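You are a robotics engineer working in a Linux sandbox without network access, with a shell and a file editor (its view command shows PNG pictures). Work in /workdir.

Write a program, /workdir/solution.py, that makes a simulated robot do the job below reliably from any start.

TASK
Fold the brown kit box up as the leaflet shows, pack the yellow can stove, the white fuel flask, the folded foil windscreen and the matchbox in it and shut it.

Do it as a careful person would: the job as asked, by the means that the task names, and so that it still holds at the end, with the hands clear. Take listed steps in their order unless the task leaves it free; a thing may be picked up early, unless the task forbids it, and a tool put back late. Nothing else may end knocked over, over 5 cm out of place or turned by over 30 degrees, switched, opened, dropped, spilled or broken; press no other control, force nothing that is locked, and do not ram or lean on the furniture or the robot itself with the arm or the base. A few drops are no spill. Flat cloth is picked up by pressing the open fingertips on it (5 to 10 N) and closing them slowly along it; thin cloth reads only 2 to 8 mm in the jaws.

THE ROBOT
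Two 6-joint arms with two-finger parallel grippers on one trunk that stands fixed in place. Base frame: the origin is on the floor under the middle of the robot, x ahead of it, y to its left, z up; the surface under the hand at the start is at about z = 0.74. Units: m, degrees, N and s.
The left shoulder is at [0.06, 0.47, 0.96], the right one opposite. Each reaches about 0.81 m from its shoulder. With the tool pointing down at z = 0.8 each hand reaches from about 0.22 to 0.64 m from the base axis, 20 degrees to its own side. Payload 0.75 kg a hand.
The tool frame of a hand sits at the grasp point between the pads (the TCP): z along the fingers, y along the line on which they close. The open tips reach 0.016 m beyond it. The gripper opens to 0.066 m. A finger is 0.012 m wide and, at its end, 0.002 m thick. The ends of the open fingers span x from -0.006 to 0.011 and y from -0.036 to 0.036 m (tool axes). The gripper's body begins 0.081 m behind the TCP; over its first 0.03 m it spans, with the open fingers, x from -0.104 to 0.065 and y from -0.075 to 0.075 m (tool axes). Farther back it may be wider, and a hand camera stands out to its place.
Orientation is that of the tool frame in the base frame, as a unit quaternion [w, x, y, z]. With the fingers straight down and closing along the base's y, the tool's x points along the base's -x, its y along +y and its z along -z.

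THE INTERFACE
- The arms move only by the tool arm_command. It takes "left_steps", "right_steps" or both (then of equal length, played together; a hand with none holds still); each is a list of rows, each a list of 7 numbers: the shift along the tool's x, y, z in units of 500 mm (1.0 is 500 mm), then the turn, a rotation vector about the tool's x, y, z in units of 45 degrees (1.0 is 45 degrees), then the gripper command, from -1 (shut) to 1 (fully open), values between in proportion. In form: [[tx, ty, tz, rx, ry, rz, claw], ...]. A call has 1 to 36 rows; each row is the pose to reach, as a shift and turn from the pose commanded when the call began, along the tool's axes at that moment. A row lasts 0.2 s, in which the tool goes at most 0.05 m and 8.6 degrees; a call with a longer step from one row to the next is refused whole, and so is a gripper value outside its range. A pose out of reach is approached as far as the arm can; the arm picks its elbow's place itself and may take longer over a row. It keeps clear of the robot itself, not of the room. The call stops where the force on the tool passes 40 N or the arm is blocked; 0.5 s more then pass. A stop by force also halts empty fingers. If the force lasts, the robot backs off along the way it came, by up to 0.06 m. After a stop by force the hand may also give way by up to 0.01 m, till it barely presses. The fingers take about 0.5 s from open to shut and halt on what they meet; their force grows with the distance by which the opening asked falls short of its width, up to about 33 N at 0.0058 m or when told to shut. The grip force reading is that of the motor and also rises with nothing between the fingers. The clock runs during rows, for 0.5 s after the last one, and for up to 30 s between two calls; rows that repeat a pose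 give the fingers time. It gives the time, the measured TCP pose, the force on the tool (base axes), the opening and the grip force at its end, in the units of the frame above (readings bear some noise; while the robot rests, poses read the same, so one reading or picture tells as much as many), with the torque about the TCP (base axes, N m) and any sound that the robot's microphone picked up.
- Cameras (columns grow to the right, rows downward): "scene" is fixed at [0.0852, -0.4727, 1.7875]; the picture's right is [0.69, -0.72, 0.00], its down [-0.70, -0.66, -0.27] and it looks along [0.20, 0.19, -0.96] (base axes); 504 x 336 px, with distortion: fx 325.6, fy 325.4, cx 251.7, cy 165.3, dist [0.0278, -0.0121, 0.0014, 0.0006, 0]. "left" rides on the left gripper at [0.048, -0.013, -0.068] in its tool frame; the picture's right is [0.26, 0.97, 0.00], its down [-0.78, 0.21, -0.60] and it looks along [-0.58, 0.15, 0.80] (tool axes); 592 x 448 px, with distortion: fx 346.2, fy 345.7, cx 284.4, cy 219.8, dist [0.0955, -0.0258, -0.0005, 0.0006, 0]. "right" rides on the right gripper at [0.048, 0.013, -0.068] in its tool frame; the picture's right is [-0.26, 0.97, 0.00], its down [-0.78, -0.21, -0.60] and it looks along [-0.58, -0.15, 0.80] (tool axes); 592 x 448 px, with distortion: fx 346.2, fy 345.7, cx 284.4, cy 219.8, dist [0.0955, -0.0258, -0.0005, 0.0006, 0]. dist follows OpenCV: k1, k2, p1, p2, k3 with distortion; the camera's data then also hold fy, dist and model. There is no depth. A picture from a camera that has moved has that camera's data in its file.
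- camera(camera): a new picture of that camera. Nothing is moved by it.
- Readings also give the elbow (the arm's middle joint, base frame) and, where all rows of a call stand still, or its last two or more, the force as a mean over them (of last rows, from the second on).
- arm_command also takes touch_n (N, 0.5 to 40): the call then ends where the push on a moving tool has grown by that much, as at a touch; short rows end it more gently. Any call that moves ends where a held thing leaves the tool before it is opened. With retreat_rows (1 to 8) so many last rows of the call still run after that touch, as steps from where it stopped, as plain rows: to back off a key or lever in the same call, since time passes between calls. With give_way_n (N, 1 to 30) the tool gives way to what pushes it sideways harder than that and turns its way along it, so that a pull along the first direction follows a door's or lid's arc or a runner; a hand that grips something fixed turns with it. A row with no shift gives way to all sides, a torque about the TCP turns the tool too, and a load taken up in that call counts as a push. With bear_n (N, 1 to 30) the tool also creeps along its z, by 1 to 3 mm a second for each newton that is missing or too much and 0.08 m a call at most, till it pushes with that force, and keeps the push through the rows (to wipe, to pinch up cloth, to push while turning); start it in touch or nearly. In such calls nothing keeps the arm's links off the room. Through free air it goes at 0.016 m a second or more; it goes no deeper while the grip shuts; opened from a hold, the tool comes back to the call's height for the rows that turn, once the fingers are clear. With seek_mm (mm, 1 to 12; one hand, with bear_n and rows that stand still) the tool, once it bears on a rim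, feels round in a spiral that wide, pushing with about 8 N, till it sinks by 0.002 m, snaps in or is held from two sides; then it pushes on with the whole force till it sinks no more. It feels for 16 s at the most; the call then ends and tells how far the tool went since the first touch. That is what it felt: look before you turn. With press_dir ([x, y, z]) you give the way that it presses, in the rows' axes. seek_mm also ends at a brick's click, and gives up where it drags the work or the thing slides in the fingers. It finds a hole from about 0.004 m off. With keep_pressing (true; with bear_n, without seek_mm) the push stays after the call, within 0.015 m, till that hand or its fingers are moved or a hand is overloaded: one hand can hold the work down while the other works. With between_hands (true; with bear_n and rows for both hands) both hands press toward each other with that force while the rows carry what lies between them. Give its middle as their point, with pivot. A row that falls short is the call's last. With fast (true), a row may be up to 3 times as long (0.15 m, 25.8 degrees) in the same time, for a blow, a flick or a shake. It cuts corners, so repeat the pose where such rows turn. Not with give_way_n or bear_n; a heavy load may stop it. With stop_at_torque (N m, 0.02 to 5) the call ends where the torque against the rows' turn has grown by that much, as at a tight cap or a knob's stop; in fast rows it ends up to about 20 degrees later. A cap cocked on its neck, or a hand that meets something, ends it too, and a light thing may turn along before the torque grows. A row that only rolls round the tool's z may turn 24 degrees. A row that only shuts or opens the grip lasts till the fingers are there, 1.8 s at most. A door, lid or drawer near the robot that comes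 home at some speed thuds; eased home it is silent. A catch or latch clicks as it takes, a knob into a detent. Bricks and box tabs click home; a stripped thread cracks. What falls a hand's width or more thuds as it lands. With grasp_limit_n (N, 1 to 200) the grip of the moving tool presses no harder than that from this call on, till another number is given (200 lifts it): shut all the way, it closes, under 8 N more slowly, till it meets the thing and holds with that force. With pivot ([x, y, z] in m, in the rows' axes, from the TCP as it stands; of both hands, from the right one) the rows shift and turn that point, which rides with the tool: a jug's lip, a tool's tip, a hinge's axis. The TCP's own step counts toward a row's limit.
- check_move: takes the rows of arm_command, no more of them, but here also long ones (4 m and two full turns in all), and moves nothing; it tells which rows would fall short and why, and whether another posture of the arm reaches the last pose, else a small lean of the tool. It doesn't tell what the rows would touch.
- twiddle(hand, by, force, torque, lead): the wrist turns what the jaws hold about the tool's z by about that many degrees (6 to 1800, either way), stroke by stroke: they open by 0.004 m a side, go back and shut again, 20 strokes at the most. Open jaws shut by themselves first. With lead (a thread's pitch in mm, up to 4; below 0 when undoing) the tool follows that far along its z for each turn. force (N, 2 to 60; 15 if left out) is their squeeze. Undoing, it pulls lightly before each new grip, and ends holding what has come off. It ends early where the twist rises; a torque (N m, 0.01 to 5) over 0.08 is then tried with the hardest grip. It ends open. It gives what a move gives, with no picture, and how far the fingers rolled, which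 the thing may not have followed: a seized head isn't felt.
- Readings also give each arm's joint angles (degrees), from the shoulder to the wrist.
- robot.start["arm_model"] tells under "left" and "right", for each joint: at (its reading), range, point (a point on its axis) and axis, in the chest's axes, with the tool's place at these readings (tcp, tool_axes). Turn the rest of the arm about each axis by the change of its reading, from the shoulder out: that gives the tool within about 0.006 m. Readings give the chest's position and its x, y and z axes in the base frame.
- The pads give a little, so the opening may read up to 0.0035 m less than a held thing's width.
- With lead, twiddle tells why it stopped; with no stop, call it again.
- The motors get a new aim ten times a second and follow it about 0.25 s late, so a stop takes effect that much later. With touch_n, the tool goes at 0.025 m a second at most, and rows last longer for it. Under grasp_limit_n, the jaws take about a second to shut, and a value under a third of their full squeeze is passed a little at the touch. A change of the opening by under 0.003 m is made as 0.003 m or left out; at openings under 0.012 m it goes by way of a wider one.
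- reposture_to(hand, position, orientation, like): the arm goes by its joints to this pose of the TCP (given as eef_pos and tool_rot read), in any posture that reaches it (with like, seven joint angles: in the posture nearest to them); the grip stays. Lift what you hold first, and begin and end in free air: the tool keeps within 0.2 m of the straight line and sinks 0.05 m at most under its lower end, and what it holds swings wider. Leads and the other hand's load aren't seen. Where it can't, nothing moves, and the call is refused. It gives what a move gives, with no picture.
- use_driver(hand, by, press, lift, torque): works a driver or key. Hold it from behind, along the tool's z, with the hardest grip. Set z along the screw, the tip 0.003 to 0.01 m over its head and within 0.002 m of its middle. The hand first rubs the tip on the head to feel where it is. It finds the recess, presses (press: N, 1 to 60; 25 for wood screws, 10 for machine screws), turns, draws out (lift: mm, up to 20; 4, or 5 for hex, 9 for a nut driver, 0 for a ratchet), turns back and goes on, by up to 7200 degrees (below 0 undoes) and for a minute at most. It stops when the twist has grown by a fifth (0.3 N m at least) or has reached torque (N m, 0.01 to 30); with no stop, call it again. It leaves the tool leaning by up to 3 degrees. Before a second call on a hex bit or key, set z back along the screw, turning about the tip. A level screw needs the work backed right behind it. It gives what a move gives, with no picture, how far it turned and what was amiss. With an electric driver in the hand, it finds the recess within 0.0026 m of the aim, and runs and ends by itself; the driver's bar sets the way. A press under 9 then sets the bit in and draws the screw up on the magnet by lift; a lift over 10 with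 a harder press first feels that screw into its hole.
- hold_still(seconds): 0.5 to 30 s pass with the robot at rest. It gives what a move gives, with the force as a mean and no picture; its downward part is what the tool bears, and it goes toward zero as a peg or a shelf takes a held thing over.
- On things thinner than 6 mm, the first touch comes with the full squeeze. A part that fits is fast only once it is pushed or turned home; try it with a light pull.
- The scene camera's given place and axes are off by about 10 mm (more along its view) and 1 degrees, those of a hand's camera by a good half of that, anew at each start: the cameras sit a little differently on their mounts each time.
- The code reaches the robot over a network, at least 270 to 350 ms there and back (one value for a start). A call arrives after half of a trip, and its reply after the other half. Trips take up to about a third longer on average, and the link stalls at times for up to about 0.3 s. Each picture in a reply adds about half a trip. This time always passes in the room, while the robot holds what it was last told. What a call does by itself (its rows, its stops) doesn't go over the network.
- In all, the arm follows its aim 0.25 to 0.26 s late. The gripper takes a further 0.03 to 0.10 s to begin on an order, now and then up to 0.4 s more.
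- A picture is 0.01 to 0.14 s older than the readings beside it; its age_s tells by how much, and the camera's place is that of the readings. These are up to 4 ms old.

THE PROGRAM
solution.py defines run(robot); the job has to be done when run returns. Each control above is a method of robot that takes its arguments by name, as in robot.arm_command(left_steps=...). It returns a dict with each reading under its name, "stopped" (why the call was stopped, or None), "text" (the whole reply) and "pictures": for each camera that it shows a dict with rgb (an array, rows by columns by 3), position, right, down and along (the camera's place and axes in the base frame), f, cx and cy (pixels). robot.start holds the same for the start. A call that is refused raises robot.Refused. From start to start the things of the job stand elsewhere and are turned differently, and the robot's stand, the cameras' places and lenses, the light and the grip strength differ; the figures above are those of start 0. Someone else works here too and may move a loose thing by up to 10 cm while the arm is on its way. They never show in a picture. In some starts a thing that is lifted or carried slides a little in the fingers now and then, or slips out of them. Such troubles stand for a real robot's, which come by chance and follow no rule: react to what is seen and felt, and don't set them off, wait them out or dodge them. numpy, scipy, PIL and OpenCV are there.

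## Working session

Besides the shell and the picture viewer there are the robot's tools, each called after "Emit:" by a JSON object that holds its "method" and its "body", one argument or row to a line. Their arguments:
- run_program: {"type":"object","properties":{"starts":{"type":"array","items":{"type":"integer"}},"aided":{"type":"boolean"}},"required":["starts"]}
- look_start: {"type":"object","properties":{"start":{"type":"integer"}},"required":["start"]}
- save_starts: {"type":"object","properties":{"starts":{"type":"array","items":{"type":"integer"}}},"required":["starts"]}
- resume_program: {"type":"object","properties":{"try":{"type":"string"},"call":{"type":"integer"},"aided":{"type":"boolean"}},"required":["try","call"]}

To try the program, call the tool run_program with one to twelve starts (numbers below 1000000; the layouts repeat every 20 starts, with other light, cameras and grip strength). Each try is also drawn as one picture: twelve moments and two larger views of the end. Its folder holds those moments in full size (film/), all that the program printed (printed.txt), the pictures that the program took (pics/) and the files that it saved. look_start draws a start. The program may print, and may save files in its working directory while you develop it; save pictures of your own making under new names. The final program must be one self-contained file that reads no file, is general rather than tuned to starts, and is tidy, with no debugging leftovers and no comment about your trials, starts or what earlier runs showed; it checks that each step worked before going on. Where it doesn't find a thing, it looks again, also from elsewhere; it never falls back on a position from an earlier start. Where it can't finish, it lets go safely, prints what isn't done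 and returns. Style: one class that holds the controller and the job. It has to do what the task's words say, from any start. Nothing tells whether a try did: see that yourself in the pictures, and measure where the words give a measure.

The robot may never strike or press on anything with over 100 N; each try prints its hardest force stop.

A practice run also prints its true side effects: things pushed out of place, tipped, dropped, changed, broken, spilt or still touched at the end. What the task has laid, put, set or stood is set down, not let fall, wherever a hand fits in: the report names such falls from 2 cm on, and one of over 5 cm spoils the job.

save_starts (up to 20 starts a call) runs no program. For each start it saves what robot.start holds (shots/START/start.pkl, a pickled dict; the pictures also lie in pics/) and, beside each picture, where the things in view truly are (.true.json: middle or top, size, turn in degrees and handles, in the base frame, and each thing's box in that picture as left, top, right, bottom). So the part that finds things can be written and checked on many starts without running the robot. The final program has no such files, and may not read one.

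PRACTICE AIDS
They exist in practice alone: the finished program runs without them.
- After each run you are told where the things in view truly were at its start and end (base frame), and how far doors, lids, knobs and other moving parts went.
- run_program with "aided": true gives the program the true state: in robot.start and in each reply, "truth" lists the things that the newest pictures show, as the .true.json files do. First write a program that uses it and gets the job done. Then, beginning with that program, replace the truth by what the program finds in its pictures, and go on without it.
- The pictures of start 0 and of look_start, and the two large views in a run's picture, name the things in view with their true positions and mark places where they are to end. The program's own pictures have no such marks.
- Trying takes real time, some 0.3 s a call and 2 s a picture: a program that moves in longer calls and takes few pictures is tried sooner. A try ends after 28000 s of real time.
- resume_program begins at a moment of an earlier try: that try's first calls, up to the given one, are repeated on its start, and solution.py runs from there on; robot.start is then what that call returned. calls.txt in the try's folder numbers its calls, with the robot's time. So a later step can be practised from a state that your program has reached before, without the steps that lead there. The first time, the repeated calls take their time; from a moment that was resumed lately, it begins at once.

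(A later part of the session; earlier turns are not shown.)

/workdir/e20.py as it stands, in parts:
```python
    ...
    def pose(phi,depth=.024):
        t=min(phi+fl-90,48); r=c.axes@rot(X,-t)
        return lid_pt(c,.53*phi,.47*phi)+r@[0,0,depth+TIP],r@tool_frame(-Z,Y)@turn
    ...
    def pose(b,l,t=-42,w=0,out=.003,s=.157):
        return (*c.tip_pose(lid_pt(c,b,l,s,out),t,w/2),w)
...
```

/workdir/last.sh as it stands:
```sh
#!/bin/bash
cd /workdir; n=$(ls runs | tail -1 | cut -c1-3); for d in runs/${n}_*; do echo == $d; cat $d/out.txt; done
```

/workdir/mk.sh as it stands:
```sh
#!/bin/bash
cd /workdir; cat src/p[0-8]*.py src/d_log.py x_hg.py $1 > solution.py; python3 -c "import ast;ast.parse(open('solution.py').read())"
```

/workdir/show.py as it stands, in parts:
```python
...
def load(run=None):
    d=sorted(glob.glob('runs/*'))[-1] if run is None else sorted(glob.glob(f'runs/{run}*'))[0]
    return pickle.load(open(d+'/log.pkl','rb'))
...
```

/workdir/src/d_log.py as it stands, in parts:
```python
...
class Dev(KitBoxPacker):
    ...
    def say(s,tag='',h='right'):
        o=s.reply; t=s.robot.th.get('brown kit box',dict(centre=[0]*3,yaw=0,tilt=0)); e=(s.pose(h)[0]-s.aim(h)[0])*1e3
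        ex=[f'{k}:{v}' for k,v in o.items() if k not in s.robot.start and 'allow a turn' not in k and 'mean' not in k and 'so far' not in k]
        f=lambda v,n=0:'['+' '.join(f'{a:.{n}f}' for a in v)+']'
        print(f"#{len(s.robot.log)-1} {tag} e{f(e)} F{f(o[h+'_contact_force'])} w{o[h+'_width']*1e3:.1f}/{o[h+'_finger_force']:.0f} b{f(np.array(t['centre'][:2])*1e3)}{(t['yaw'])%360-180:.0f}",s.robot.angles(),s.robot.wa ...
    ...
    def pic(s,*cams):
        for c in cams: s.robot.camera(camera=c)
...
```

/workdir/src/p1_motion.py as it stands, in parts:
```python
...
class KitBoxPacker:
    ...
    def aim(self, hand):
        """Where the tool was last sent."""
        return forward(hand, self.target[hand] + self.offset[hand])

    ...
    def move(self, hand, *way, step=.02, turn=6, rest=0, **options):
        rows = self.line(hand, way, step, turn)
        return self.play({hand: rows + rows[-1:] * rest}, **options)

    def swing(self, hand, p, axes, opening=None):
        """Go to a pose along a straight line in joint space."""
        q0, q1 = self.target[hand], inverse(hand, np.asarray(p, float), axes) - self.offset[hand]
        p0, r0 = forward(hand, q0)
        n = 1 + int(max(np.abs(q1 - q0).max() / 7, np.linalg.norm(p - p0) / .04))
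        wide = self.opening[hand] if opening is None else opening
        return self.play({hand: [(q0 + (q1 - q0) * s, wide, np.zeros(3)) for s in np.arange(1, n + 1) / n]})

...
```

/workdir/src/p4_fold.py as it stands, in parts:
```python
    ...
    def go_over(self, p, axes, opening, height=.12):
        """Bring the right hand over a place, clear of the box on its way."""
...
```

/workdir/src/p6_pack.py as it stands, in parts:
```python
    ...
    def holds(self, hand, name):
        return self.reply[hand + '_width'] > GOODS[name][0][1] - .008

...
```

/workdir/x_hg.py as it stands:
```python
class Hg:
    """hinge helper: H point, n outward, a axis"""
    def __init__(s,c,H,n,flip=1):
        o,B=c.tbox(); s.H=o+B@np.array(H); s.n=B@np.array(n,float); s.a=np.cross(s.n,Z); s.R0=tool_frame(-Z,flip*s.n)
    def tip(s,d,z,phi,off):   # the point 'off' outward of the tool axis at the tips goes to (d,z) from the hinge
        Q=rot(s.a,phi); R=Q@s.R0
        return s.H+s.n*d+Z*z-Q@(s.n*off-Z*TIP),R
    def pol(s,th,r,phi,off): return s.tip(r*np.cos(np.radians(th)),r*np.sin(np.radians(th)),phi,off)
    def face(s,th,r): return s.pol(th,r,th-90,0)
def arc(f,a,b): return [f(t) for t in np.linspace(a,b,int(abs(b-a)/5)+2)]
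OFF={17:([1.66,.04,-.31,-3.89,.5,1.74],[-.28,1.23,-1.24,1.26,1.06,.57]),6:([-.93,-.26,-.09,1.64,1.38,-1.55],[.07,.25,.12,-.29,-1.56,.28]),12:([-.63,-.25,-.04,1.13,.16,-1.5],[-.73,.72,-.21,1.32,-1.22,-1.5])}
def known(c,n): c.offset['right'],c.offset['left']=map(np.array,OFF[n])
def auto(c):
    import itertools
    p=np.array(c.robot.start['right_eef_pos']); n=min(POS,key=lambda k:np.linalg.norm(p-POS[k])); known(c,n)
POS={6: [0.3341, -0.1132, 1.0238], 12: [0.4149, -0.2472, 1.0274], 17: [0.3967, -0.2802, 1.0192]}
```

```bash
cd /workdir && cat src/p6_pack.py; for f in e7 e12 e13 e16 e17 e18 e19 e20; do echo "=== $f"; cat $f.py; done
```

```text
    # ------------------------------------------------------------------ packing
    def grip_pose(self, centre, yaw, size, pitch, roll=0):
        """The tool round a good whose length lies at yaw, its tips just clear of what the good stands on."""
        axes = rot(Z, yaw) @ rot(X, roll) @ rot(Y, pitch) @ DOWN
        low = max(size[2] - .028, .004) + .005 * abs(np.sin(np.radians(pitch))) + OPEN / 2 * abs(np.sin(np.radians(roll)))
        return centre + Z * (low - size[2] / 2) - axes @ [.0025, 0, TIP] + axes[:, 2] * .004 * abs(pitch) / 45, axes

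    def reach_cost(self, hand, p, axes):
        """How awkward a pose is for the arm, with room to lift; infinite out of reach."""
        qs = [inverse(hand, p + Z * z, axes) for z in (0, .09)]
        margin = min(map(joint_margin, qs))
        return np.inf if margin < 2 or min(q[4] for q in qs) < 18 else 20 / margin

    def grips(self, hand, name, pitches):
        """The ways in which the hand can take the good: (cost, yaw, pitch, roll), the best first."""
        centre, yaw = self.goods[name]
        size, ways = GOODS[name][0], []
        for turn in range(0, 360, 15 if size[0] == size[1] else 180):
            for pitch in pitches:
                for roll in (0, -6, 6, -12, 12):
                    p, axes = self.grip_pose(centre, yaw + turn, size, pitch, roll)
                    cost = self.reach_cost(hand, p, axes) + abs(pitch) / 10 + abs(roll) / 3
                    if cost < np.inf and self.fingers_clear(name, centre, yaw + turn):
                        ways.append((cost, yaw + turn, pitch, roll))
        return sorted(ways)

    def fingers_clear(self, name, centre, yaw):
        across = rot(Z, yaw)[:, 1]
        return all(self.gap(other, centre + side * across * (OPEN / 2 + .004)) > .007
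                   for other in self.goods if other != name for side in (-1, 1))

    def gap(self, name, point):
        """How far a point is from a good, seen from above."""
        centre, yaw = self.goods[name]
        local = np.abs((point - centre) @ rot(Z, yaw))[:2] - np.array(GOODS[name][0][:2]) / 2
        return np.linalg.norm(np.maximum(local, 0))

    def travel(self, hand, p, axes, opening=None):
        """Go over a place at the carrying height."""
        now, r = self.aim(hand)
        if now[2] < CARRY - .01:
            self.move(hand, ([*now[:2], CARRY], r), step=.025)
        self.swing(hand, [*p[:2], CARRY], axes, opening)
        if hand in self.adrift:
            self.reposture(hand, self.target[hand])

    def take(self, hand, name, yaw, pitch, roll):
        """Pick the good up; returns whether it is in the hand."""
        size, force = GOODS[name]
        turn = yaw - self.goods[name][1]
        p, axes = self.grip_pose(self.goods[name][0], yaw, size, pitch, roll)
        self.travel(hand, p, axes, OPEN)
        for _ in range(2):
            self.move(hand, (p + Z * (size[2] + .025), axes))
            self.settle(hand)
            if not self.spot(hand, name):
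                return False
            aimed = p
            p, axes = self.grip_pose(self.goods[name][0], yaw if size[0] == size[1] else self.goods[name][1] + turn, size, pitch, roll)
            if np.linalg.norm(p - aimed) > .03:
                return False
            if np.linalg.norm(p - aimed) < .006:
                break
        self.move(hand, (p + Z * min(size[2], .032), axes), step=.01)
        self.settle(hand)
        if self.move(hand, (p, axes), step=.008, rest=1):
            return False
        self.say('down', hand)
        self.move(hand, (None, None, 0), grasp_limit_n=force, rest=6)
        self.say('gripped', hand)
        if abs(self.reply[hand + '_width'] - size[1] + .001) > .005:
            self.move(hand, (None, None, OPEN), rest=2)
            return False
        self.move(hand, ([*p[:2], CARRY],), step=.015)
        return self.holds(hand, name)

    def holds(self, hand, name):
        return self.reply[hand + '_width'] > GOODS[name][0][1] - .008

    def put(self, hand, name, centre, yaw, pitch):
        """Set the good down; returns whether it stayed in the hand till then."""
        size = GOODS[name][0]
        p, axes = self.grip_pose(centre, yaw, size, pitch)
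        self.travel(hand, p, axes)
        self.settle(hand, .002)
        if not self.holds(hand, name):
            return False
        self.move(hand, (p + Z * .015,), step=.012)
        self.settle(hand, .002, 1)
        self.move(hand, (p - Z * .001,), step=.005, rest=1)
        self.say('set', hand)
        self.move(hand, (None, None, min(size[1] + .012, OPEN)), rest=3)
        self.move(hand, (p + Z * .03,), ([*p[:2], CARRY],), step=.015)
        self.goods[name] = centre, yaw
        return True

    def relay(self, name):
        """Bring a good that the right hand can't pack from where it is to a free spot that it reaches well."""
        size, plans = GOODS[name][0], []
        spots = self.free_spots(name)
        for hand in HANDS:
            for cost, yaw, pitch, roll in self.grips(hand, name, range(-40, 41, 10))[:12]:
                for spot in spots:
                    centre = spot + Z * size[2] / 2
                    for new_yaw in range(0, 360, 30):
                        second = min(self.reach_cost('right', *self.grip_pose(centre, new_yaw + t, size, 0)) for t in (0, 180))
                        first = self.reach_cost(hand, *self.grip_pose(centre, new_yaw, size, pitch))
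                        if first + second < np.inf and self.fingers_clear(name, centre, new_yaw):
                            plans.append((cost + first + second, hand, (yaw, pitch, roll), (centre, new_yaw, pitch)))
        if not plans:
            raise Trouble(f'the {name} is out of reach')
        _, hand, grip, place = min(plans, key=lambda plan: plan[0])
        self.park('right' if hand == 'left' else 'left')
        if self.take(hand, name, *grip):
            self.put(hand, name, *place)
        self.park(hand)

    def park(self, hand):
        p, r = self.aim(hand)
        if np.linalg.norm(p - PARK[hand]) > .02:
            if p[2] < CARRY - .01:
                self.move(hand, ([*p[:2], CARRY], r), step=.025)
            self.swing(hand, PARK[hand], DOWN, OPEN)

    def pack_one(self, name):
        size = GOODS[name][0]
        ways = self.grips('right', name, (-10, 0, 10))
        if not ways:
            return self.relay(name)
        _, yaw, pitch, roll = ways[0]
        self.park('left')
        self.locate()
        if self.take('right', name, yaw, pitch, roll):
            centre = self.at(*BERTHS[name], CARD + size[2] / 2)
            along = np.degrees(np.arctan2(self.axes[1, 0], self.axes[0, 0]))
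            yaw = min((along, along + 180), key=lambda a: self.reach_cost('right', *self.grip_pose(centre, a, size, pitch)))
            self.put('right', name, centre, yaw, pitch)

    def packed(self, name):
        return np.abs((self.goods[name][0] - self.origin) @ self.axes)[:2].max() < .08

    def pack(self):
        for _ in range(20):
            self.survey()
            left = [name for name in GOODS if not self.packed(name)]
            if not left:
                return
            self.pack_one(min(left, key=lambda name: np.linalg.norm(self.goods[name][0] - SHOULDER['right'])))
        raise Trouble('the goods are not all packed')
=== e7
def job(c):
    auto(c); h='right'; c.tips=lambda t:None
    c.reposture(h,inverse(h,np.array([.36,-.40,.95]),DOWN)); c.locate()
    c.slide_blank()
    c.fold_up('SL',(.0965,.02),X,.0525,85,160)
    c.fold_up('SR',(-.0965,.02),-X,.0525,85,160)
    c.slide_blank()
    for side,end in((1,1),(1,-1),(-1,-1),(-1,1)): c.fold_ear(side,end)
    c.fold_up('T+I',(0,.156),Y,.05,92,178)
    c.fold_up('F',(0,.0965),Y,.0595,48,102,lead=2)
    c.go_over(c.at(0,.08,.16),c.axes@tool_frame(-Z,-Y),OPEN); c.pic('right','scene'); c.say('end')
=== e12
def push_front(c,goal):
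    h='right'; c.locate()
    c.outward=n=c.axes[:,1]; H=c.at(0,.0965,0); F=c.angle('F')
    reach=.0595*np.cos(np.radians(F))+.0015*np.sin(np.radians(F)); inside=min(.0655-reach,.045); wide=reach+inside; edge=H+n*reach
    c.turn=np.eye(3); c.turn=c.best_turn([c.tip_pose(edge,t,0) for t in range(0,56,6)])
    c.go_over(*c.tip_pose(edge+n*.007,0,wide/2),wide)
    c.catch_raised(edge,wide); c.rolling=1
    def span(F,t):
        a,t=np.radians([F,t]); return min(inside*np.cos(t)+.0595*np.cos(a-t)+.0015-.0015*np.sin(t),.066)
    way=[(np.interp(t,[0,50],[F,goal]),t) for t in range(0,51,2)]
    def rows(part,d=.004): return [(*c.tip_pose(c.pin+Z*.0025*np.sin(np.radians(t)),t,.0005-span(a,t)/2),span(a,t)-d,-Z*18) for a,t in part]
    for part in (way[:16],way[16:21],way[21:]):
        c.move(h,*rows(part),turn=3,rest=1,grasp_limit_n=20); c.pic('right'); c.say('%.0f %.0f'%part[-1])
    c.reply=c.robot.hold_still(seconds=10); c.pic('scene','right'); c.say('held')
    c.move(h,*rows(way[::-1],0),turn=4)
    c.move('right', (*c.tip_pose(c.pin + Z * .005, 0, -OPEN / 2), OPEN, np.zeros(3)),c.tip_pose(c.pin + Z * .01 + n * .004, 0, -OPEN / 2),c.tip_pose(c.pin + Z * .12 + n * .004, 0, -OPEN / 2))
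    c.pic('scene','right'); c.say('released')

def fork(c,a=.038,t=-6,grip=33):
    h='right'; c.locate(); c.outward=n=c.axes[:,1]; H=c.at(0,.0965,0); F=c.angle('F'); psi=c.angle('F+T+I'); c.rolling=1
    def pose(F,psi,up=0):
        T=np.interp(psi,[200,270],[0,90])
        A=H+n*(.053*np.cos(np.radians(F))+.0065*np.cos(np.radians(F+T)))+Z*(.0015+.053*np.sin(np.radians(F))+.0065*np.sin(np.radians(F+T)))
        s,k=np.sin(np.radians(psi)),np.cos(np.radians(psi))
        tip=A+a*(n*k+Z*s)+.0015*(n*s-Z*k)+Z*up
        d=H+n*(.0595*np.cos(np.radians(F))+.003)-tip
        w=max((d@n)/np.cos(np.radians(t)),0)
        return (*c.tip_pose(tip,t,-w/2),w)
    c.turn=np.eye(3); c.turn=c.best_turn([pose(F,psi)[:2]])
    c.go_over(*pose(F,psi,.02),height=.15); c.move(h,pose(F,psi,.02))
    way=[(np.interp(p,[187,196,208,227,240],[F,75,82,88,90]),p) for p in np.r_[np.linspace(psi,185,4),np.linspace(188,270,28)]]
    for part in np.array_split(way,8):
        c.move(h,*[pose(*r) for r in part],step=.005,rest=1,grasp_limit_n=200); c.pic('right'); c.say('%.0f %.0f'%tuple(part[-1]))
    c.move(h,(None,None,0),rest=3); c.pic('right'); c.say('squeezed')
    c.move(h,(None,None,.04),rest=2); c.move(h,(c.aim(h)[0]+Z*.1,)); c.pic('right','scene'); c.say('end')


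def job(c):
    known(c,17); h='right'; c.tips=lambda t:None
    c.reposture(h,c.read_joints(h))
    fork(c,a=.043,t=0)
=== e13
def square_side(c,side):
    h='right'; c.locate(); a=c.angle('SL' if side>0 else 'SR'); H=c.at(side*.0965,-.01,CARD/2)
    def pose(deg,height=.03):
        r=c.axes@rot(Y,side*(90-deg)); return H+r@[0,0,height+TIP],r@tool_frame(-Z,X)@turn
    turn=np.eye(3); turn=c.best_turn([pose(a),pose(98)])
    c.go_over(*pose(a,.08),.04); c.move(h,pose(a,.08),pose(a)); c.move(h,(None,None,0),grasp_limit_n=15,rest=2)
    c.move(h,*[pose(d) for d in np.linspace(a,97,5)],rest=1); c.say('side')
    c.move(h,pose(90)); c.move(h,(None,None,.03),rest=1); c.move(h,pose(90,.1)); c.say('side done')
def job(c):
    known(c,17); h='right'; c.tips=lambda t:None
    c.reposture(h,c.read_joints(h))
    square_side(c,1); square_side(c,-1); c.slide_blank()
    A=[(72,175,-11,0,.001,0,24),(80,190,4,5,0,.003,24),(90,200,14,10,0,.012,24),(90,222,36,8,0,.016,24),
       (90,230,26,3,0,.016,9),(90,235,14,3,0,.016,9),(90,242,5,3,0,.016,12),(92,255,0,4,0,.016,20)]
    c.rolling=1
    c.roll_front([k[:6] for k in A],.005,[k[6] for k in A])
    c.go_over(c.at(0,.08,.16),c.axes@tool_frame(-Z,-Y),OPEN); c.pic('right','scene'); c.say('end')
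=== e16
def scissor(c,P=30,s=1,w=.044):
    h='right'; c.locate(); c.outward=n=c.axes[:,1]; F=c.angle('F'); T=c.angle('T'); c.rolling=0
    def pose(F,T,tau,lam,rho,up=0):
        f,t=np.radians([F,F+T]); A=c.at(-s*.02,.0995+.053*np.cos(f)+.0065*np.cos(t),.003+.053*np.sin(f)+.0065*np.sin(t)+up)
        r=c.axes@rot(Z,-s*tau)@rot(Y,s*lam)@rot(X,rho); u=r@X*s
        return A+u*w/2+r@[0,.0025,TIP], r@tool_frame(-Z,-X)
    c.go_over(*pose(F,T,30,-2,0,.03),w,height=.14); c.move(h,pose(F,T,30,-2,0,.012)); c.settle(h); c.pic('right'); c.say('over')
    up=c.press(*pose(F,T,30,-2,0),10); c.pic('right'); c.say(f'on {up*1e3:.0f}')
    for f,t,tau,lam,rho,p in (((F+90)/2,T,30,-2,0,14),(91,T,30,0,0,16),(90,45,30,30,12,10),(90,55,20,30,12,10),(90,58,15,30,12,10),(90,60,11,30,12,12),(90,62,8,30,12,14),(90,75,8,30,12,22),(90,90,8,30,12,P),(90,90,8,30,12,P+5)):
        c.move(h,(*pose(f,t,tau,lam,rho,up),None,-Z*p),step=.003,turn=3,rest=2); c.pic('right'); c.say(f"{f:.0f} {t:.0f} {tau} {lam} {p} q{c.reply['right_wrist_torque'][2]:.2f}")
    c.move(h,(None,None,None,np.zeros(3)),(*pose(90,90,50,10,0,.006),),(*pose(90,90,50,0,0,.012),),(*pose(90,90,50,0,0,.1),)); c.pic('right','scene'); c.say('end')
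def job(c):
    known(c,17); h='right'; c.tips=lambda t:None; c.reposture(h,c.read_joints(h))
    scissor(c)
=== e17
def job(c):
    known(c,17); h='right'; c.tips=lambda t:None; c.reposture(h,c.read_joints(h))
    c.fold_up('fl',(0,-.332),-Y,.0455,88,170)
    c.fold_up('wL',(.092,-.255),X,.0425,90,170)
    c.fold_up('wR',(-.092,-.255),-X,.0425,90,170)
    c.go_over(c.at(0,-.2,.2),c.axes@tool_frame(-Z,-Y),OPEN); c.pic('right','scene'); c.say('end')
=== e18
def job(c):
    known(c,17); c.tips=lambda t:None
    for h in HANDS: c.reposture(h,c.read_joints(h))
    c.park('left'); c.pic('scene','left')
    c.pack(); c.park('right'); c.pic('scene','right')
=== e19
def lid_pt(c,b,l,s=.1825,out=0):
    b,f=np.radians([b,b+l])
    return c.at(0,-.0965-.053*np.cos(b)-s*np.cos(f)-out*np.sin(f),.0015+.053*np.sin(b)+s*np.sin(f)-out*np.cos(f))
def shift_box(c,goal):
    h='right'; c.locate(); spot=np.array([0,.0933,.034+TIP]); r=tool_frame(-Z,Y); r=r@c.best_turn([(c.at(*spot),c.axes@r),(goal+spot,r)])
    c.go_over(c.at(*spot),c.axes@r,.034); c.move(h,(c.at(*spot),c.axes@r)); c.move(h,(None,None,0),grasp_limit_n=12,rest=3)
    c.move(h,(goal+spot,r,None,-Z*3),step=.012,rest=1); c.move(h,(None,None,.034,np.zeros(3)),rest=2); c.move(h,(goal+spot+Z*.08,)); c.locate(); c.say('shifted')
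def hold_pose(c,back=0):
    r=c.axes@rot(X,-47); return c.at(-.0965,.05,.038)+r@Z*(TIP+back),r@tool_frame(-Z,X)
def hold_box(c):
    h='left'; p,r=hold_pose(c,.07); print(inverse(h,*hold_pose(c)).round(),file=c.robot.out)
    c.swing(h,p+Z*.04,r,.05); c.move(h,(p,r)); c.settle(h); c.move(h,hold_pose(c),step=.01,rest=1); c.say('at wall',h)
    c.move(h,(None,None,0),grasp_limit_n=200,rest=3); c.move(h,(None,None,None,-Z*10),rest=1); c.pic('scene'); c.say('holding',h)
def raise_lid(c,top=90):
    h='right'; c.locate(); fl=95
    def pose(phi,depth=.024):
        t=min(phi+fl-90,48); r=c.axes@rot(X,-t)
        return lid_pt(c,.53*phi,.47*phi)+r@[0,0,depth+TIP],r@tool_frame(-Z,Y)@turn
    turn=np.eye(3); turn=c.best_turn([pose(a) for a in range(0,top,10)])
    c.go_over(*pose(0,.07),.04); c.move(h,pose(0,.07),pose(0)); c.move(h,(None,None,0),grasp_limit_n=12,rest=3); c.say('grip')
    for part in np.array_split(np.arange(5,top+1,5),4):
        c.move(h,*[pose(a) for a in part],step=.012,rest=1); c.pic('scene'); c.say(f'{part[-1]}')
    c.reply=c.robot.hold_still(seconds=10)
    c.move(h,*[pose(a) for a in np.arange(top,39,-5)],step=.012); c.pic('scene'); c.say('back')
    c.move(h,(None,None,.03),rest=2); c.move(h,pose(40,.08)); c.pic('scene','right'); c.say('released')
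def job(c):
    known(c,17); c.tips=lambda t:None
    for h in HANDS: c.reposture(h,c.read_joints(h))
    shift_box(c,np.array([.37,-.272,TABLE])); c.park('right'); hold_box(c); raise_lid(c)
=== e20
def lid_pt(c,b,l,s=.1825,out=0):
    b,f=np.radians([b,b+l])
    return c.at(0,-.0965-.053*np.cos(b)-s*np.cos(f)-out*np.sin(f),.0015+.053*np.sin(b)+s*np.sin(f)-out*np.cos(f))
def shift_box(c,goal):
    h='right'; c.locate(); spot=np.array([0,.0933,.034+TIP]); r=tool_frame(-Z,Y); r=r@c.best_turn([(c.at(*spot),c.axes@r),(goal+spot,r)])
    c.go_over(c.at(*spot),c.axes@r,.034); c.move(h,(c.at(*spot),c.axes@r)); c.move(h,(None,None,0),grasp_limit_n=12,rest=3)
    c.move(h,(goal+spot,r,None,-Z*3),step=.012,rest=1); c.move(h,(None,None,.034,np.zeros(3)),rest=2); c.move(h,(goal+spot+Z*.08,)); c.locate(); c.say('shifted')
def hold_pose(c,back=0):
    r=c.axes@rot(X,-47); return c.at(-.0965,.05,.038)+r@Z*(TIP+back),r@tool_frame(-Z,X)
def hold_box(c):
    h='left'; p,r=hold_pose(c,.07); print(inverse(h,*hold_pose(c)).round(),file=c.robot.out)
    c.swing(h,p+Z*.04,r,.05); c.move(h,(p,r)); c.settle(h); c.move(h,hold_pose(c),step=.01,rest=1); c.say('at wall',h)
    c.move(h,(None,None,0),grasp_limit_n=200,rest=3); c.move(h,(None,None,None,-Z*10),rest=1); c.pic('scene'); c.say('holding',h)
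def raise_lid(c,top=90):
    h='right'; c.locate(); fl=95
    def pose(phi,depth=.024):
        t=min(phi+fl-90,48); r=c.axes@rot(X,-t)
        return lid_pt(c,.53*phi,.47*phi)+r@[0,0,depth+TIP],r@tool_frame(-Z,Y)@turn
    turn=np.eye(3); turn=c.best_turn([pose(a) for a in range(0,top,10)])
    c.go_over(*pose(0,.07),.04); c.move(h,pose(0,.07),pose(0)); c.move(h,(None,None,0),grasp_limit_n=12,rest=3); c.say('grip')
    for part in np.array_split(np.arange(5,top+1,5),4):
        c.move(h,*[pose(a) for a in part],step=.012,rest=1); c.pic('scene'); c.say(f'{part[-1]}')
    c.reply=c.robot.hold_still(seconds=10)
    c.move(h,*[pose(a) for a in np.arange(top,39,-5)],step=.012); c.pic('scene'); c.say('back')
    c.move(h,(None,None,.03),rest=2); c.move(h,pose(40,.08)); c.pic('scene','right'); c.say('released')
def close_lid(c):
    h='right'; c.locate(); phi=c.angle('B+L'); c.outward=-c.axes[:,1]
    def pose(b,l,t=-42,w=0,out=.003,s=.157):
        return (*c.tip_pose(lid_pt(c,b,l,s,out),t,w/2),w)
    c.turn=np.eye(3); c.turn=c.best_turn([pose(a/2,a/2,t)[:2] for a,t in((40,-42),(90,-42),(140,-42),(140,0),(170,30))])
    p,r,_=pose(phi/2,phi/2,-42,0,.03,.215)
    c.go_over(p+Z*.1,r,0); c.move(h,(p,r),pose(phi/2,phi/2,-42,0,.03)); c.pic('scene'); c.say('behind')
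    way=[(a/2,a/2) for a in np.arange(phi,90,6)]+[(b,np.interp(b,[45,90],[45,48])) for b in np.arange(48,91,4)]+[(90,54)]
    for part in np.array_split(way,2):
        c.move(h,*[pose(*a) for a in part],step=.015,rest=1); c.pic('scene'); c.say('%.0f %.0f'%tuple(part[-1]))
    c.move(h,*[pose(90,54,-42,w) for w in np.linspace(0,.056,8)],*[pose(90,54,t,.056) for t in range(-40,7,5)],rest=1); c.pic('scene','right'); c.say('forked')
    c.move(h,*[pose(90,54,5,w) for w in np.linspace(.056,.03,7)],rest=2,grasp_limit_n=5); c.pic('scene','right'); c.say('tucked')
    c.move('left',(None,None,.03),rest=2); c.move('left',(c.aim('left')[0]+Z*.02,),(hold_pose(c,.05)[0]+Z*.04,),step=.008); c.park('left'); c.pic('scene'); c.say('left off')
    for l in (65,74,78,82):
        c.move(h,pose(90,l,l-49,.03),step=.008,rest=1); c.pic('scene'); c.say(f'{l}')
    c.move(h,*[pose(90,82,t,w) for t,w in zip(np.linspace(33,0,8),np.linspace(.032,.04,8))],rest=1); c.pic('scene'); c.say('level')
    c.move(h,*[pose(90,82,-3,w) for w in np.linspace(.04,.016,5)],pose(90,90,-3,.016),step=.006,rest=1); c.pic('scene'); c.say('down')
    c.move(h,(None,None,None,-Z*12),rest=2); c.pic('scene'); c.say('pressed')
    c.reply=c.robot.hold_still(seconds=10)
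    c.move(h,(None,None,None,np.zeros(3)),(c.aim(h)[0]+Z*.1,),step=.005); c.pic('scene','right'); c.say('off'); c.park(h)
    c.reply=c.robot.hold_still(seconds=20); c.pic('scene','right'); c.robot.shown={}; c.say('end')
def job(c):
    known(c,17); c.tips=lambda t:None; h='right'; c.reposture(h,c.read_joints(h)); c.opening['left']=0
    close_lid(c)
```

```bash
cd /workdir && ./last.sh; cat show.py dev.py; ls runs | tail -5; ls start0 start0/pics
```

```text
== runs/080_start17
#6 behind e[-5 -25 -1] F[2 -16 -1] w8.5/14 b[385 -269]3 F=90 T=82 I=97 SR=89 eRF=90 eRB=82 wL=97 wR=96 fl=75   
#8 42 42 e[0 0 0] F[2 0 0] w0.0/16 b[383 -273]1 L=16 fl=70   stopped in r stopped in row 23 (right hand):the held thing left the tool; the commanded pose is now the measured one
#10 90 54 e[3 -2 1] F[1 -2 4] w0.0/17 b[383 -273]1 SL=89 eLB=82   
#13 forked e[4 -0 2] F[-6 -6 -0] w55.9/0 b[383 -273]1    
#16 tucked e[3 -1 -0] F[6 6 -2] w30.8/0 b[383 -273]1    
#20 left off e[2 -2 1] F[5 3 -2] w30.8/0 b[383 -274]1    
#22 65 e[4 -1 2] F[-6 -7 1] w30.8/0 b[383 -274]1    
#24 74 e[5 -1 2] F[-5 -7 1] w30.8/0 b[383 -274]1    
#26 78 e[4 -2 2] F[-7 -8 1] w30.8/0 b[383 -274]1    
#28 82 e[5 -1 3] F[-6 -7 2] w30.8/0 b[383 -274]1    
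#30 level e[3 -2 -0] F[6 6 -2] w39.8/0 b[383 -274]1    
#32 down e[3 -2 2] F[-0 -0 4] w15.9/0 b[383 -274]1    
#34 pressed e[-3 -7 -9] F[1 1 4] w15.9/0 b[383 -274]1    
#38 off e[3 -1 1] F[1 0 -4] w15.9/0 b[383 -274]1    
#42 end e[-1 -1 3] F[4 1 -1] w65.5/0 b[383 -274]1 T=82 SR=89 SL=89 eRB=82 eLB=82 L=16 wL=97 wR=96 fl=70 F~93 z1  
import sys,glob
from dev import *
def load(run=None):
    d=sorted(glob.glob('runs/*'))[-1] if run is None else sorted(glob.glob(f'runs/{run}*'))[0]
    return pickle.load(open(d+'/log.pkl','rb'))
if __name__=='__main__':
    a=sys.argv[1:]; L=load(None if a[0]=='-' else a[0]); sc=float(a[1]); n=int(a[2]); sel=[int(i) for i in a[3:]]
    ims=[]
    for o in L[1:]:
        for c,p in (o.get('pictures') or {}).items():
            if sel and o['n'] not in sel: continue
            im=(p['rgb'][::-1,::-1] if c!='scene' else cv2.resize(p['rgb'],(592,395))).copy(); cv2.putText(im,f"{o['n']}{c[0]}",(5,30),0,1,(0,255,0),2); ims.append(im)
    save(grid(ims,n),scale=sc)
import numpy as np, cv2, pickle, json
from PIL import Image
from scipy.spatial.transform import Rotation as Rot
def Rz(a): return Rot.from_euler('z',a,degrees=True).as_matrix()
def proj(pic,P,R=None,p=None):
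    if R is None: R=np.array([pic['right'],pic['down'],pic['along']]).T; p=np.array(pic['position'])
    c=(P-p)@R; x=c[...,0]/c[...,2]; y=c[...,1]/c[...,2]
    k1,k2,p1,p2,k3=pic['dist']; r2=x*x+y*y; d=1+k1*r2+k2*r2*r2
    u=pic['f']*(x*d+2*p1*x*y+p2*(r2+2*x*x))+pic['cx']; v=pic['fy']*(y*d+p1*(r2+2*y*y)+2*p2*x*y)+pic['cy']
    bad=(c[...,2]<.01)|(r2>1.6)
    return np.stack([np.where(bad,-1e4,u),np.where(bad,-1e4,v)],-1)
def ortho(pic,c,yaw,xr=(-.2,.2),yr=(-.42,.26),res=.0005,z=.743,R=None,p=None):
    ys=np.arange(yr[1],yr[0],-res); xs=np.arange(xr[1],xr[0],-res)
    Y,X=np.meshgrid(ys,xs); P=np.stack([X,Y,0*X],-1)@Rz(yaw).T+[c[0],c[1],z]
    uv=proj(pic,P,R,p).astype(np.float32)
    return cv2.remap(pic['rgb'],uv[...,0],uv[...,1],cv2.INTER_CUBIC)
def grid(ims,n):
    h=max(i.shape[0] for i in ims); w=max(i.shape[1] for i in ims)
    out=np.zeros((h*((len(ims)+n-1)//n),w*n,3),np.uint8)
    for k,i in enumerate(ims): out[k//n*h:k//n*h+i.shape[0],k%n*w:k%n*w+i.shape[1]]=i[...,:3]
    return out
def save(im,name='v/a.png',scale=1):
    if scale!=1: im=cv2.resize(im,None,fx=scale,fy=scale,interpolation=cv2.INTER_AREA if scale<1 else cv2.INTER_CUBIC)
    Image.fromarray(im).save(name)
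076_start17
077_start17
078_start17
079_start17
080_start17
start0:
pics

start0/pics:
000_left.json
000_left.png
000_right.json
000_right.png
000_scene.json
000_scene.png
```

```bash
cd /workdir && python3 show.py 080 0.8 3 2 3 7 9 && cat runs/080_start17/calls.txt | tail -45 | head -14; python3 - <<'E'
import show,numpy as np
L=show.load('080')
for o in L[:9]:
    print(o['n'],o['call'],np.round(o.get('right_eef_pos',[0]),3),o.get('right_width'),o.get('right_finger_force'),[ (t['name'][14:],round(t['now'])) for t in o.get('truth') or [] if t['name'][14:] in('lid','back wall','lid flap')])
E
```

```text
1117 2149.7 s arm_command
1118 2150.0 s camera
1119 2150.5 s camera
1120 2151.8 s reposture_to
1121 2152.2 s camera
1122 2152.7 s camera
1123 2157.0 s arm_command
1124 2160.3 s arm_command
1125 2160.7 s camera
1126 2167.0 s arm_command
1127 2167.4 s camera
1128 2171.6 s arm_command
1129 2172.0 s camera
1130 2176.8 s arm_command
0 start [ 0.37  -0.498  0.937] 0.0301 0.0 [('lid flap', 92), ('lid', 19)]
1 reposture_to [ 0.37  -0.498  0.935] 0.0301 0.1 [('lid flap', 92), ('lid', 19)]
2 camera [0] None None [('lid flap', 92), ('lid', 19)]
3 camera [0] None None [('lid flap', 92), ('lid', 19)]
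4 arm_command [ 0.388 -0.631  0.902] 0.0028 11.5 [('lid flap', 21), ('lid', 1)]
5 arm_command [ 0.381 -0.624  0.786] 0.0085 14.1 [('lid flap', 75), ('lid', 0)]
6 camera [0] None None [('lid flap', 75), ('lid', 0)]
7 arm_command [ 0.388 -0.454  0.947] 0.0 16.4 [('lid', 16), ('lid flap', 70)]
8 camera [0] None None [('lid', 16), ('lid flap', 70)]
```

View /workdir/v/a.png

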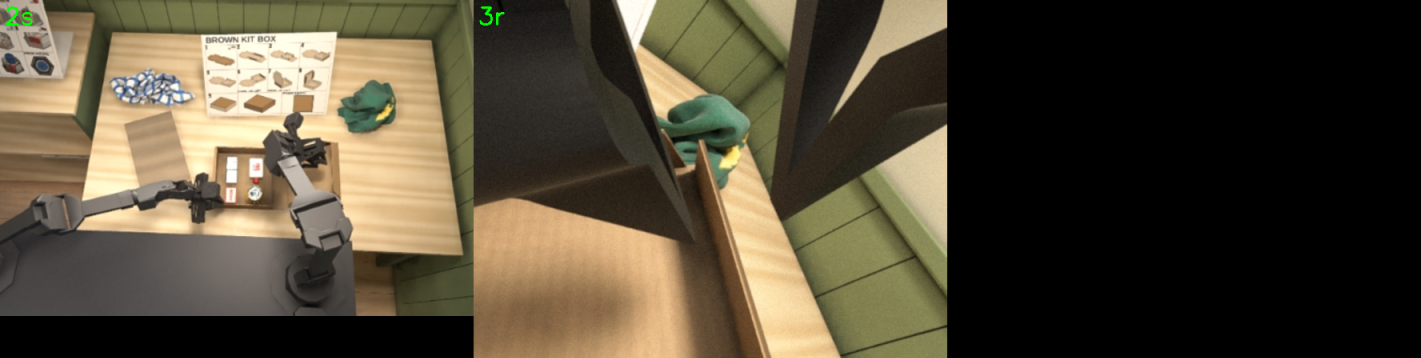

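```bash
cd /workdir && python3 - <<'E'
s=open('e20.py').read()
s=s.replace("c.go_over(p+Z*.1,r,0); c.move(h,(p,r),pose","c.move(h,(c.aim(h)[0]+Z*.05,)); c.swing(h,[*p[:2],.98],r,0); c.move(h,(p,r),pose")
open('e20.py','w').write(s)
E
./mk.sh e20.py
```

```text
(no output)
```

Emit:
{"method": "resume_program", "body": {
  "try": "078_start17",
  "call": 1119,
  "aided": true
}}

```text
start 17: the program ran to its end; ended at 2253 s after 43 calls; force stops 0; side effects: none; picture: runs/081_start17/film.png
truly, at the start (base frame, m): brown kit box middle [0.409, -0.329, 0.741], turned -179.0 degrees; yellow can stove middle [0.402, -0.044, 0.772], turned 110.0 degrees; brown kit box inside top [0.409, -0.331, 0.743], turned -179.0 degrees; white fuel flask middle [0.473, 0.025, 0.761], turned 110.0 degrees; folded foil windscreen middle [0.553, 0.054, 0.758], turned 110.0 degrees; matchbox middle [0.373, 0.036, 0.757], turned -160.0 degrees; brown kit box front wall middle [0.407, -0.206, 0.741], turned to -0.0 degrees (shut 90.0, open 0.0); brown kit box wall top middle [0.406, -0.176, 0.741], turned to -0.0 degrees (shut 90.0, open 0.0); brown kit box right side middle [0.286, -0.331, 0.741], turned to 0.0 degrees (shut 90.0, open 0.0); brown kit box inner wall middle [0.405, -0.146, 0.741], turned to -0.0 degrees (shut 90.0, open 0.0); brown kit box right front ear middle [0.284, -0.209, 0.741], turned to -0.0 degrees (shut 90.0, open 0.0); brown kit box left side middle [0.532, -0.326, 0.741], turned to 0.0 degrees (shut 90.0, open 0.0); brown kit box left front ear middle [0.53, -0.204, 0.741], turned to -0.0 degrees (shut 90.0, open 0.0); brown kit box back wall middle [0.412, -0.452, 0.741], turned to -0.0 degrees (shut 90.0, open 0.0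); brown kit box right back ear middle [0.289, -0.454, 0.741], turned to 0.0 degrees (shut 90.0, open 0.0); brown kit box left back ear middle [0.535, -0.449, 0.741], turned to 0.0 degrees (shut 90.0, open 0.0)
truly, at the end (base frame, m): brown kit box middle [0.378, -0.283, 0.741], turned 179.0 degrees; matchbox middle [0.321, -0.24, 0.751], turned 179.0 degrees; brown kit box lid middle [0.378, -0.308, 0.843], turned to 64.0 degrees (shut 90.0, open 0.0); brown kit box back wall middle [0.376, -0.382, 0.768], turned to 83.6 degrees (shut 90.0, open 0.0); brown kit box right back ear middle [0.309, -0.375, 0.768], turned to 89.2 degrees (shut 90.0, open 0.0); brown kit box left back ear middle [0.444, -0.377, 0.768], turned to 89.2 degrees (shut 90.0, open 0.0); brown kit box right lid wing middle [0.288, -0.292, 0.828], turned to 95.9 degrees (shut 90.0, open 0.0); brown kit box lid flap middle [0.379, -0.219, 0.873], turned to 91.9 degrees (shut 90.0, open 0.0); brown kit box right side middle [0.281, -0.281, 0.768], turned to 89.6 degrees (shut 90.0, open 0.0); brown kit box left side middle [0.475, -0.284, 0.768], turned to 89.6 degrees (shut 90.0, open 0.0); brown kit box wall top middle [0.38, -0.189, 0.795], turned to 82.1 degrees (shut 90.0, open 0.0); brown kit box inner wall middle [0.38, -0.193, 0.769], turned to 97.1 degrees (shut 90.0, open 0.0); brown kit box front wall middle [0.38, -0.186, 0.768], turned to 89.5 degrees (shut 90.0, open 0.0); brown kit box right front ear middle [0.313, -0.188, 0.768], turned to 89.6 degrees (shut 90.0, open 0.0); kit goods board middle [0.469, 0.023, 0.75], turned 110.0 degrees; box leaflet middle [0.719, -0.344, 0.873], turned -87.0 degrees
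truly, parts that move: brown kit box front wall turns from 90 (shut) to 0 (open) degrees: -0 at the start, -0 to 89.5 on the way, 89.5 at the end; brown kit box wall top turns from 90 (shut) to 0 (open) degrees: -0 at the start, -0 to 82.1 on the way, 82.1 at the end; brown kit box right side turns from 90 (shut) to 0 (open) degrees: 0 at the start, 0 to 89.6 on the way, 89.6 at the end; brown kit box inner wall turns from 90 (shut) to 0 (open) degrees: -0 at the start, -0 to 97.1 on the way, 97.1 at the end; brown kit box right front ear turns from 90 (shut) to 0 (open) degrees: -0 at the start, -0 to 89.6 on the way, 89.6 at the end; brown kit box left side turns from 90 (shut) to 0 (open) degrees: 0 at the start, 0 to 89.6 on the way, 89.6 at the end; brown kit box left front ear turns from 90 (shut) to 0 (open) degrees: -0 at the start, -0 to -0 on the way, -0 at the end; brown kit box back wall turns from 90 (shut) to 0 (open) degrees: -0 at the start, -0 to 90.5 on the way, 83.6 at the end
```

```bash
cd /workdir && ./last.sh
```

```text
== runs/081_start17
#7 behind e[-2 1 -3] F[5 -5 -5] w0.0/0 b[380 -276]0 F=90 T=82 I=97 SR=89 eRF=90 eRB=82 L=19 wL=97 wR=96 fl=92   
#9 42 42 e[-0 -1 -2] F[8 -4 -1] w0.0/0 b[380 -276]0 eRB=86 L=39   
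#11 90 54 e[-0 -2 -3] F[1 -1 3] w0.0/0 b[380 -276]0 SL=89 eRB=90 eLB=90 B=90 L=54   
#14 forked e[1 -0 -2] F[-7 -6 0] w55.9/1 b[380 -276]0    
#17 tucked e[-1 0 -3] F[4 5 0] w30.4/1 b[380 -276]0 L=55 fl=110   
#21 left off e[-2 -1 -2] F[3 4 -1] w30.4/1 b[378 -273]-2 B=86 L=59   
#23 65 e[-0 1 -1] F[-6 -7 1] w30.1/1 b[379 -273]-2 B=88 L=67   
#25 74 e[0 0 -1] F[-5 -7 3] w30.1/1 b[379 -274]-2 L=76 fl=108   
#27 78 e[0 0 -1] F[-6 -7 2] w30.1/0 b[379 -275]-2 L=80   
#29 82 e[0 -0 -1] F[-6 -8 2] w30.1/1 b[379 -275]-2 L=84 fl=106   
#31 level e[-1 -1 -4] F[7 6 -3] w40.5/1 b[378 -275]-2 fl=93   
#33 down e[-2 0 -2] F[1 1 4] w16.1/0 b[378 -282]-1 L=93 fl=92   
#35 pressed e[-3 -1 -6] F[2 0 11] w15.6/0 b[378 -282]-1 L=94   
#39 off e[-1 1 -4] F[2 0 -5] w16.1/0 b[378 -283]-1 B=84 L=64   
#43 end e[-3 -1 -1] F[4 1 -0] w65.8/0 b[378 -283]-1 F=90 T=82 I=97 SR=90 SL=90 eRF=90 eRB=89 eLB=89 B=84 L=64 wR=96 fl=92   
```

```bash
cd /workdir && python3 show.py 081 0.75 3 13 14 16 17 38 39 42 43; ls runs/081_start17/film
```

```text
00_2150s.png
01_2163s.png
02_2170s.png
03_2179s.png
04_2183s.png
05_2195s.png
06_2198s.png
07_2201s.png
08_2205s.png
09_2211s.png
10_2228s.png
11_2253s.png
```

View /workdir/v/a.png

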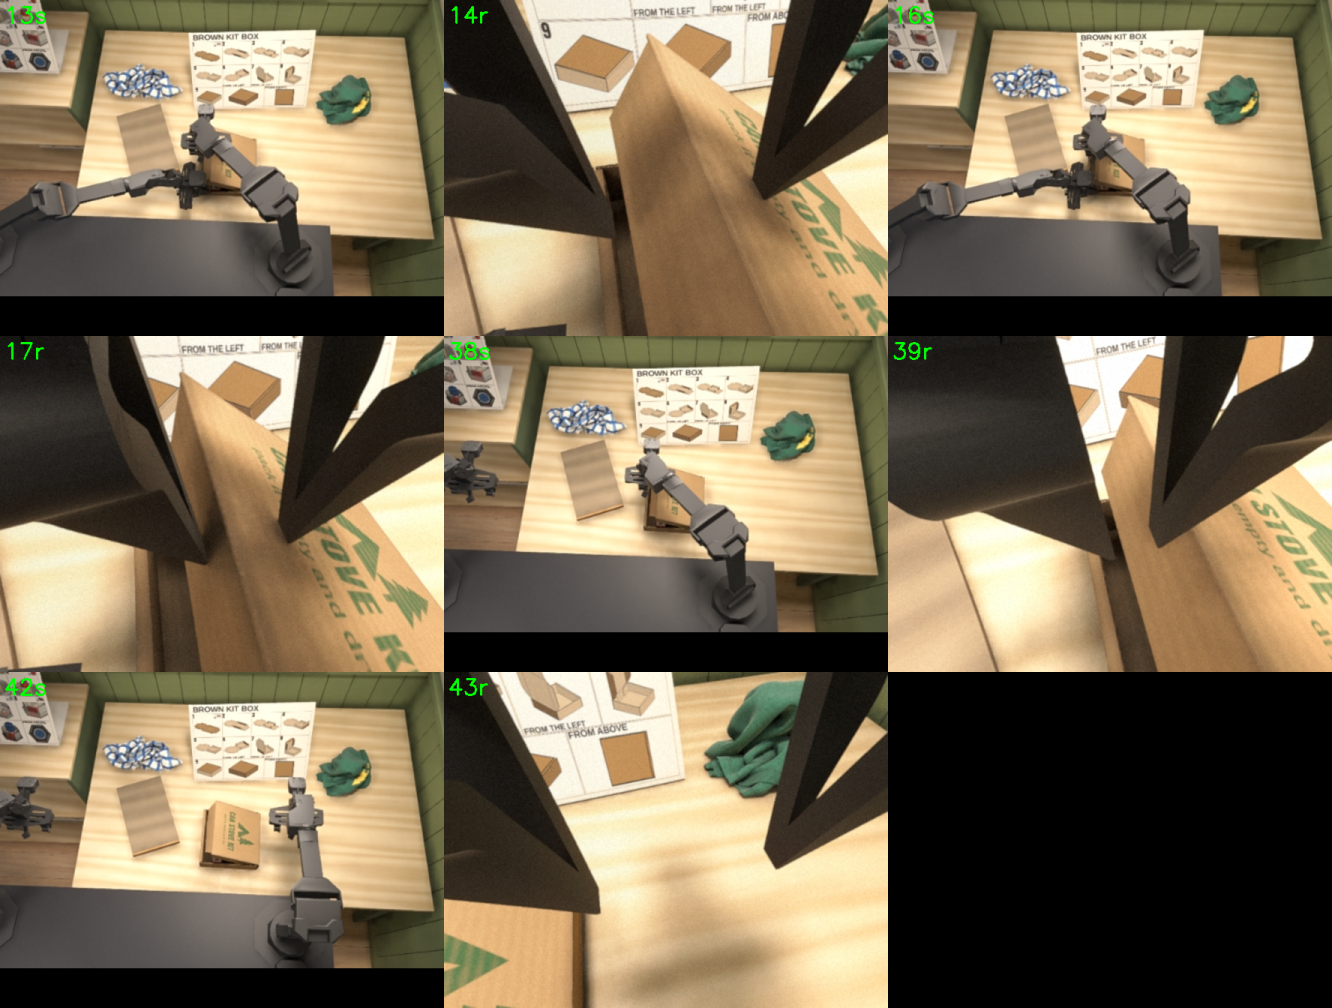

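View /workdir/runs/081_start17/film.png

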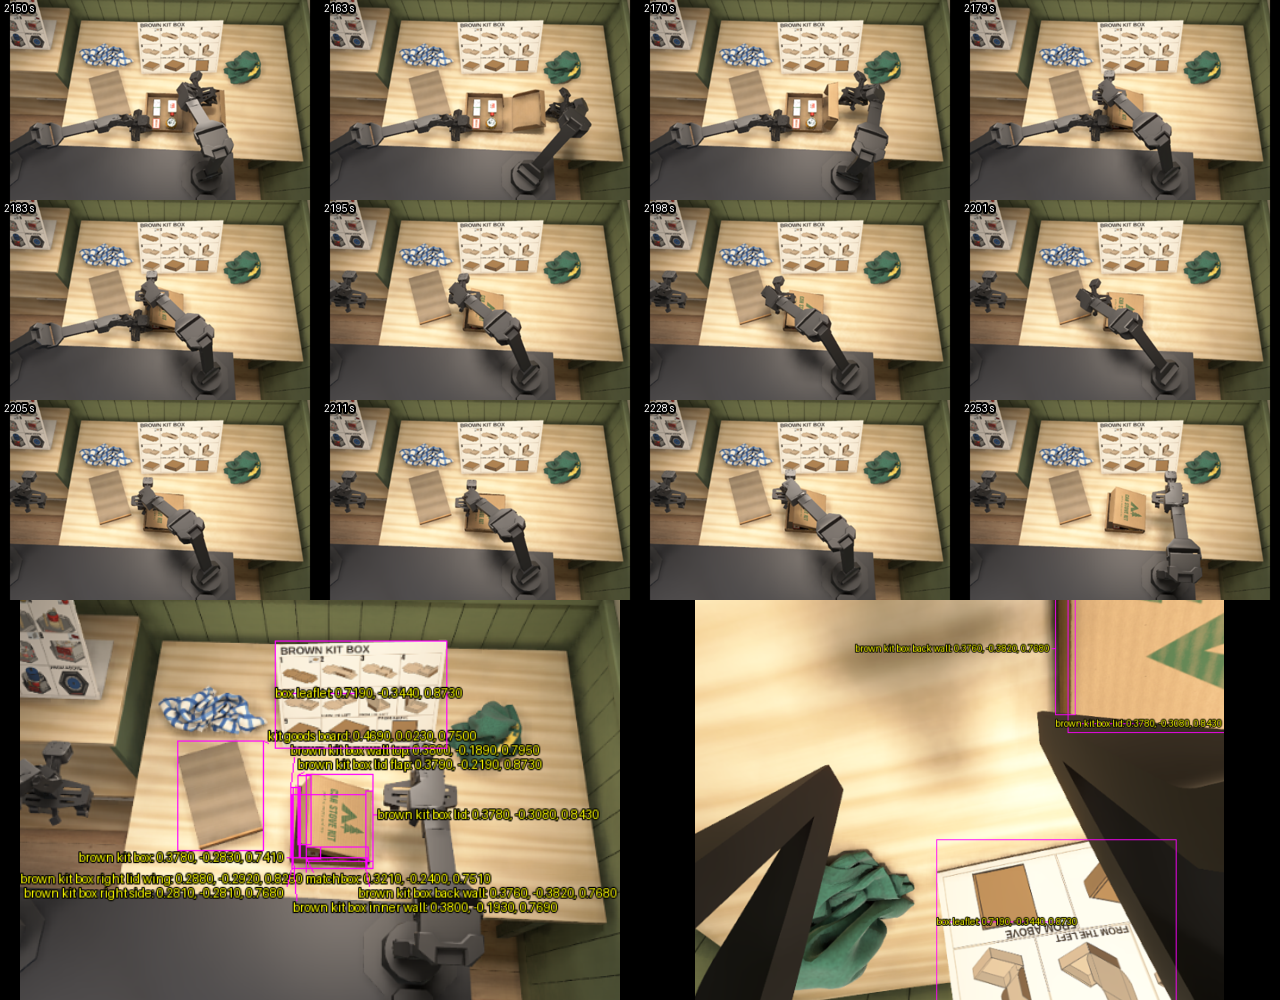

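```bash
cd /workdir
python3 - <<'E'
s=open('e20.py').read()
s=s.replace("np.linspace(0,.056,8)],*[pose(90,54,t,.056) for","np.linspace(0,.05,8)],*[pose(90,54,t,.05) for").replace("np.linspace(.056,.03,7)","np.linspace(.05,.03,7)")
s=s.replace("    c.reply=c.robot.hold_still(seconds=20);","    c.pic('scene'); c.say('parked'); c.reply=c.robot.hold_still(seconds=30); c.pic('scene'); c.say('30');c.reply=c.robot.hold_still(seconds=30);")
open('e20.py','w').write(s)
E
./mk.sh e20.py
```

```text
(no output)
```

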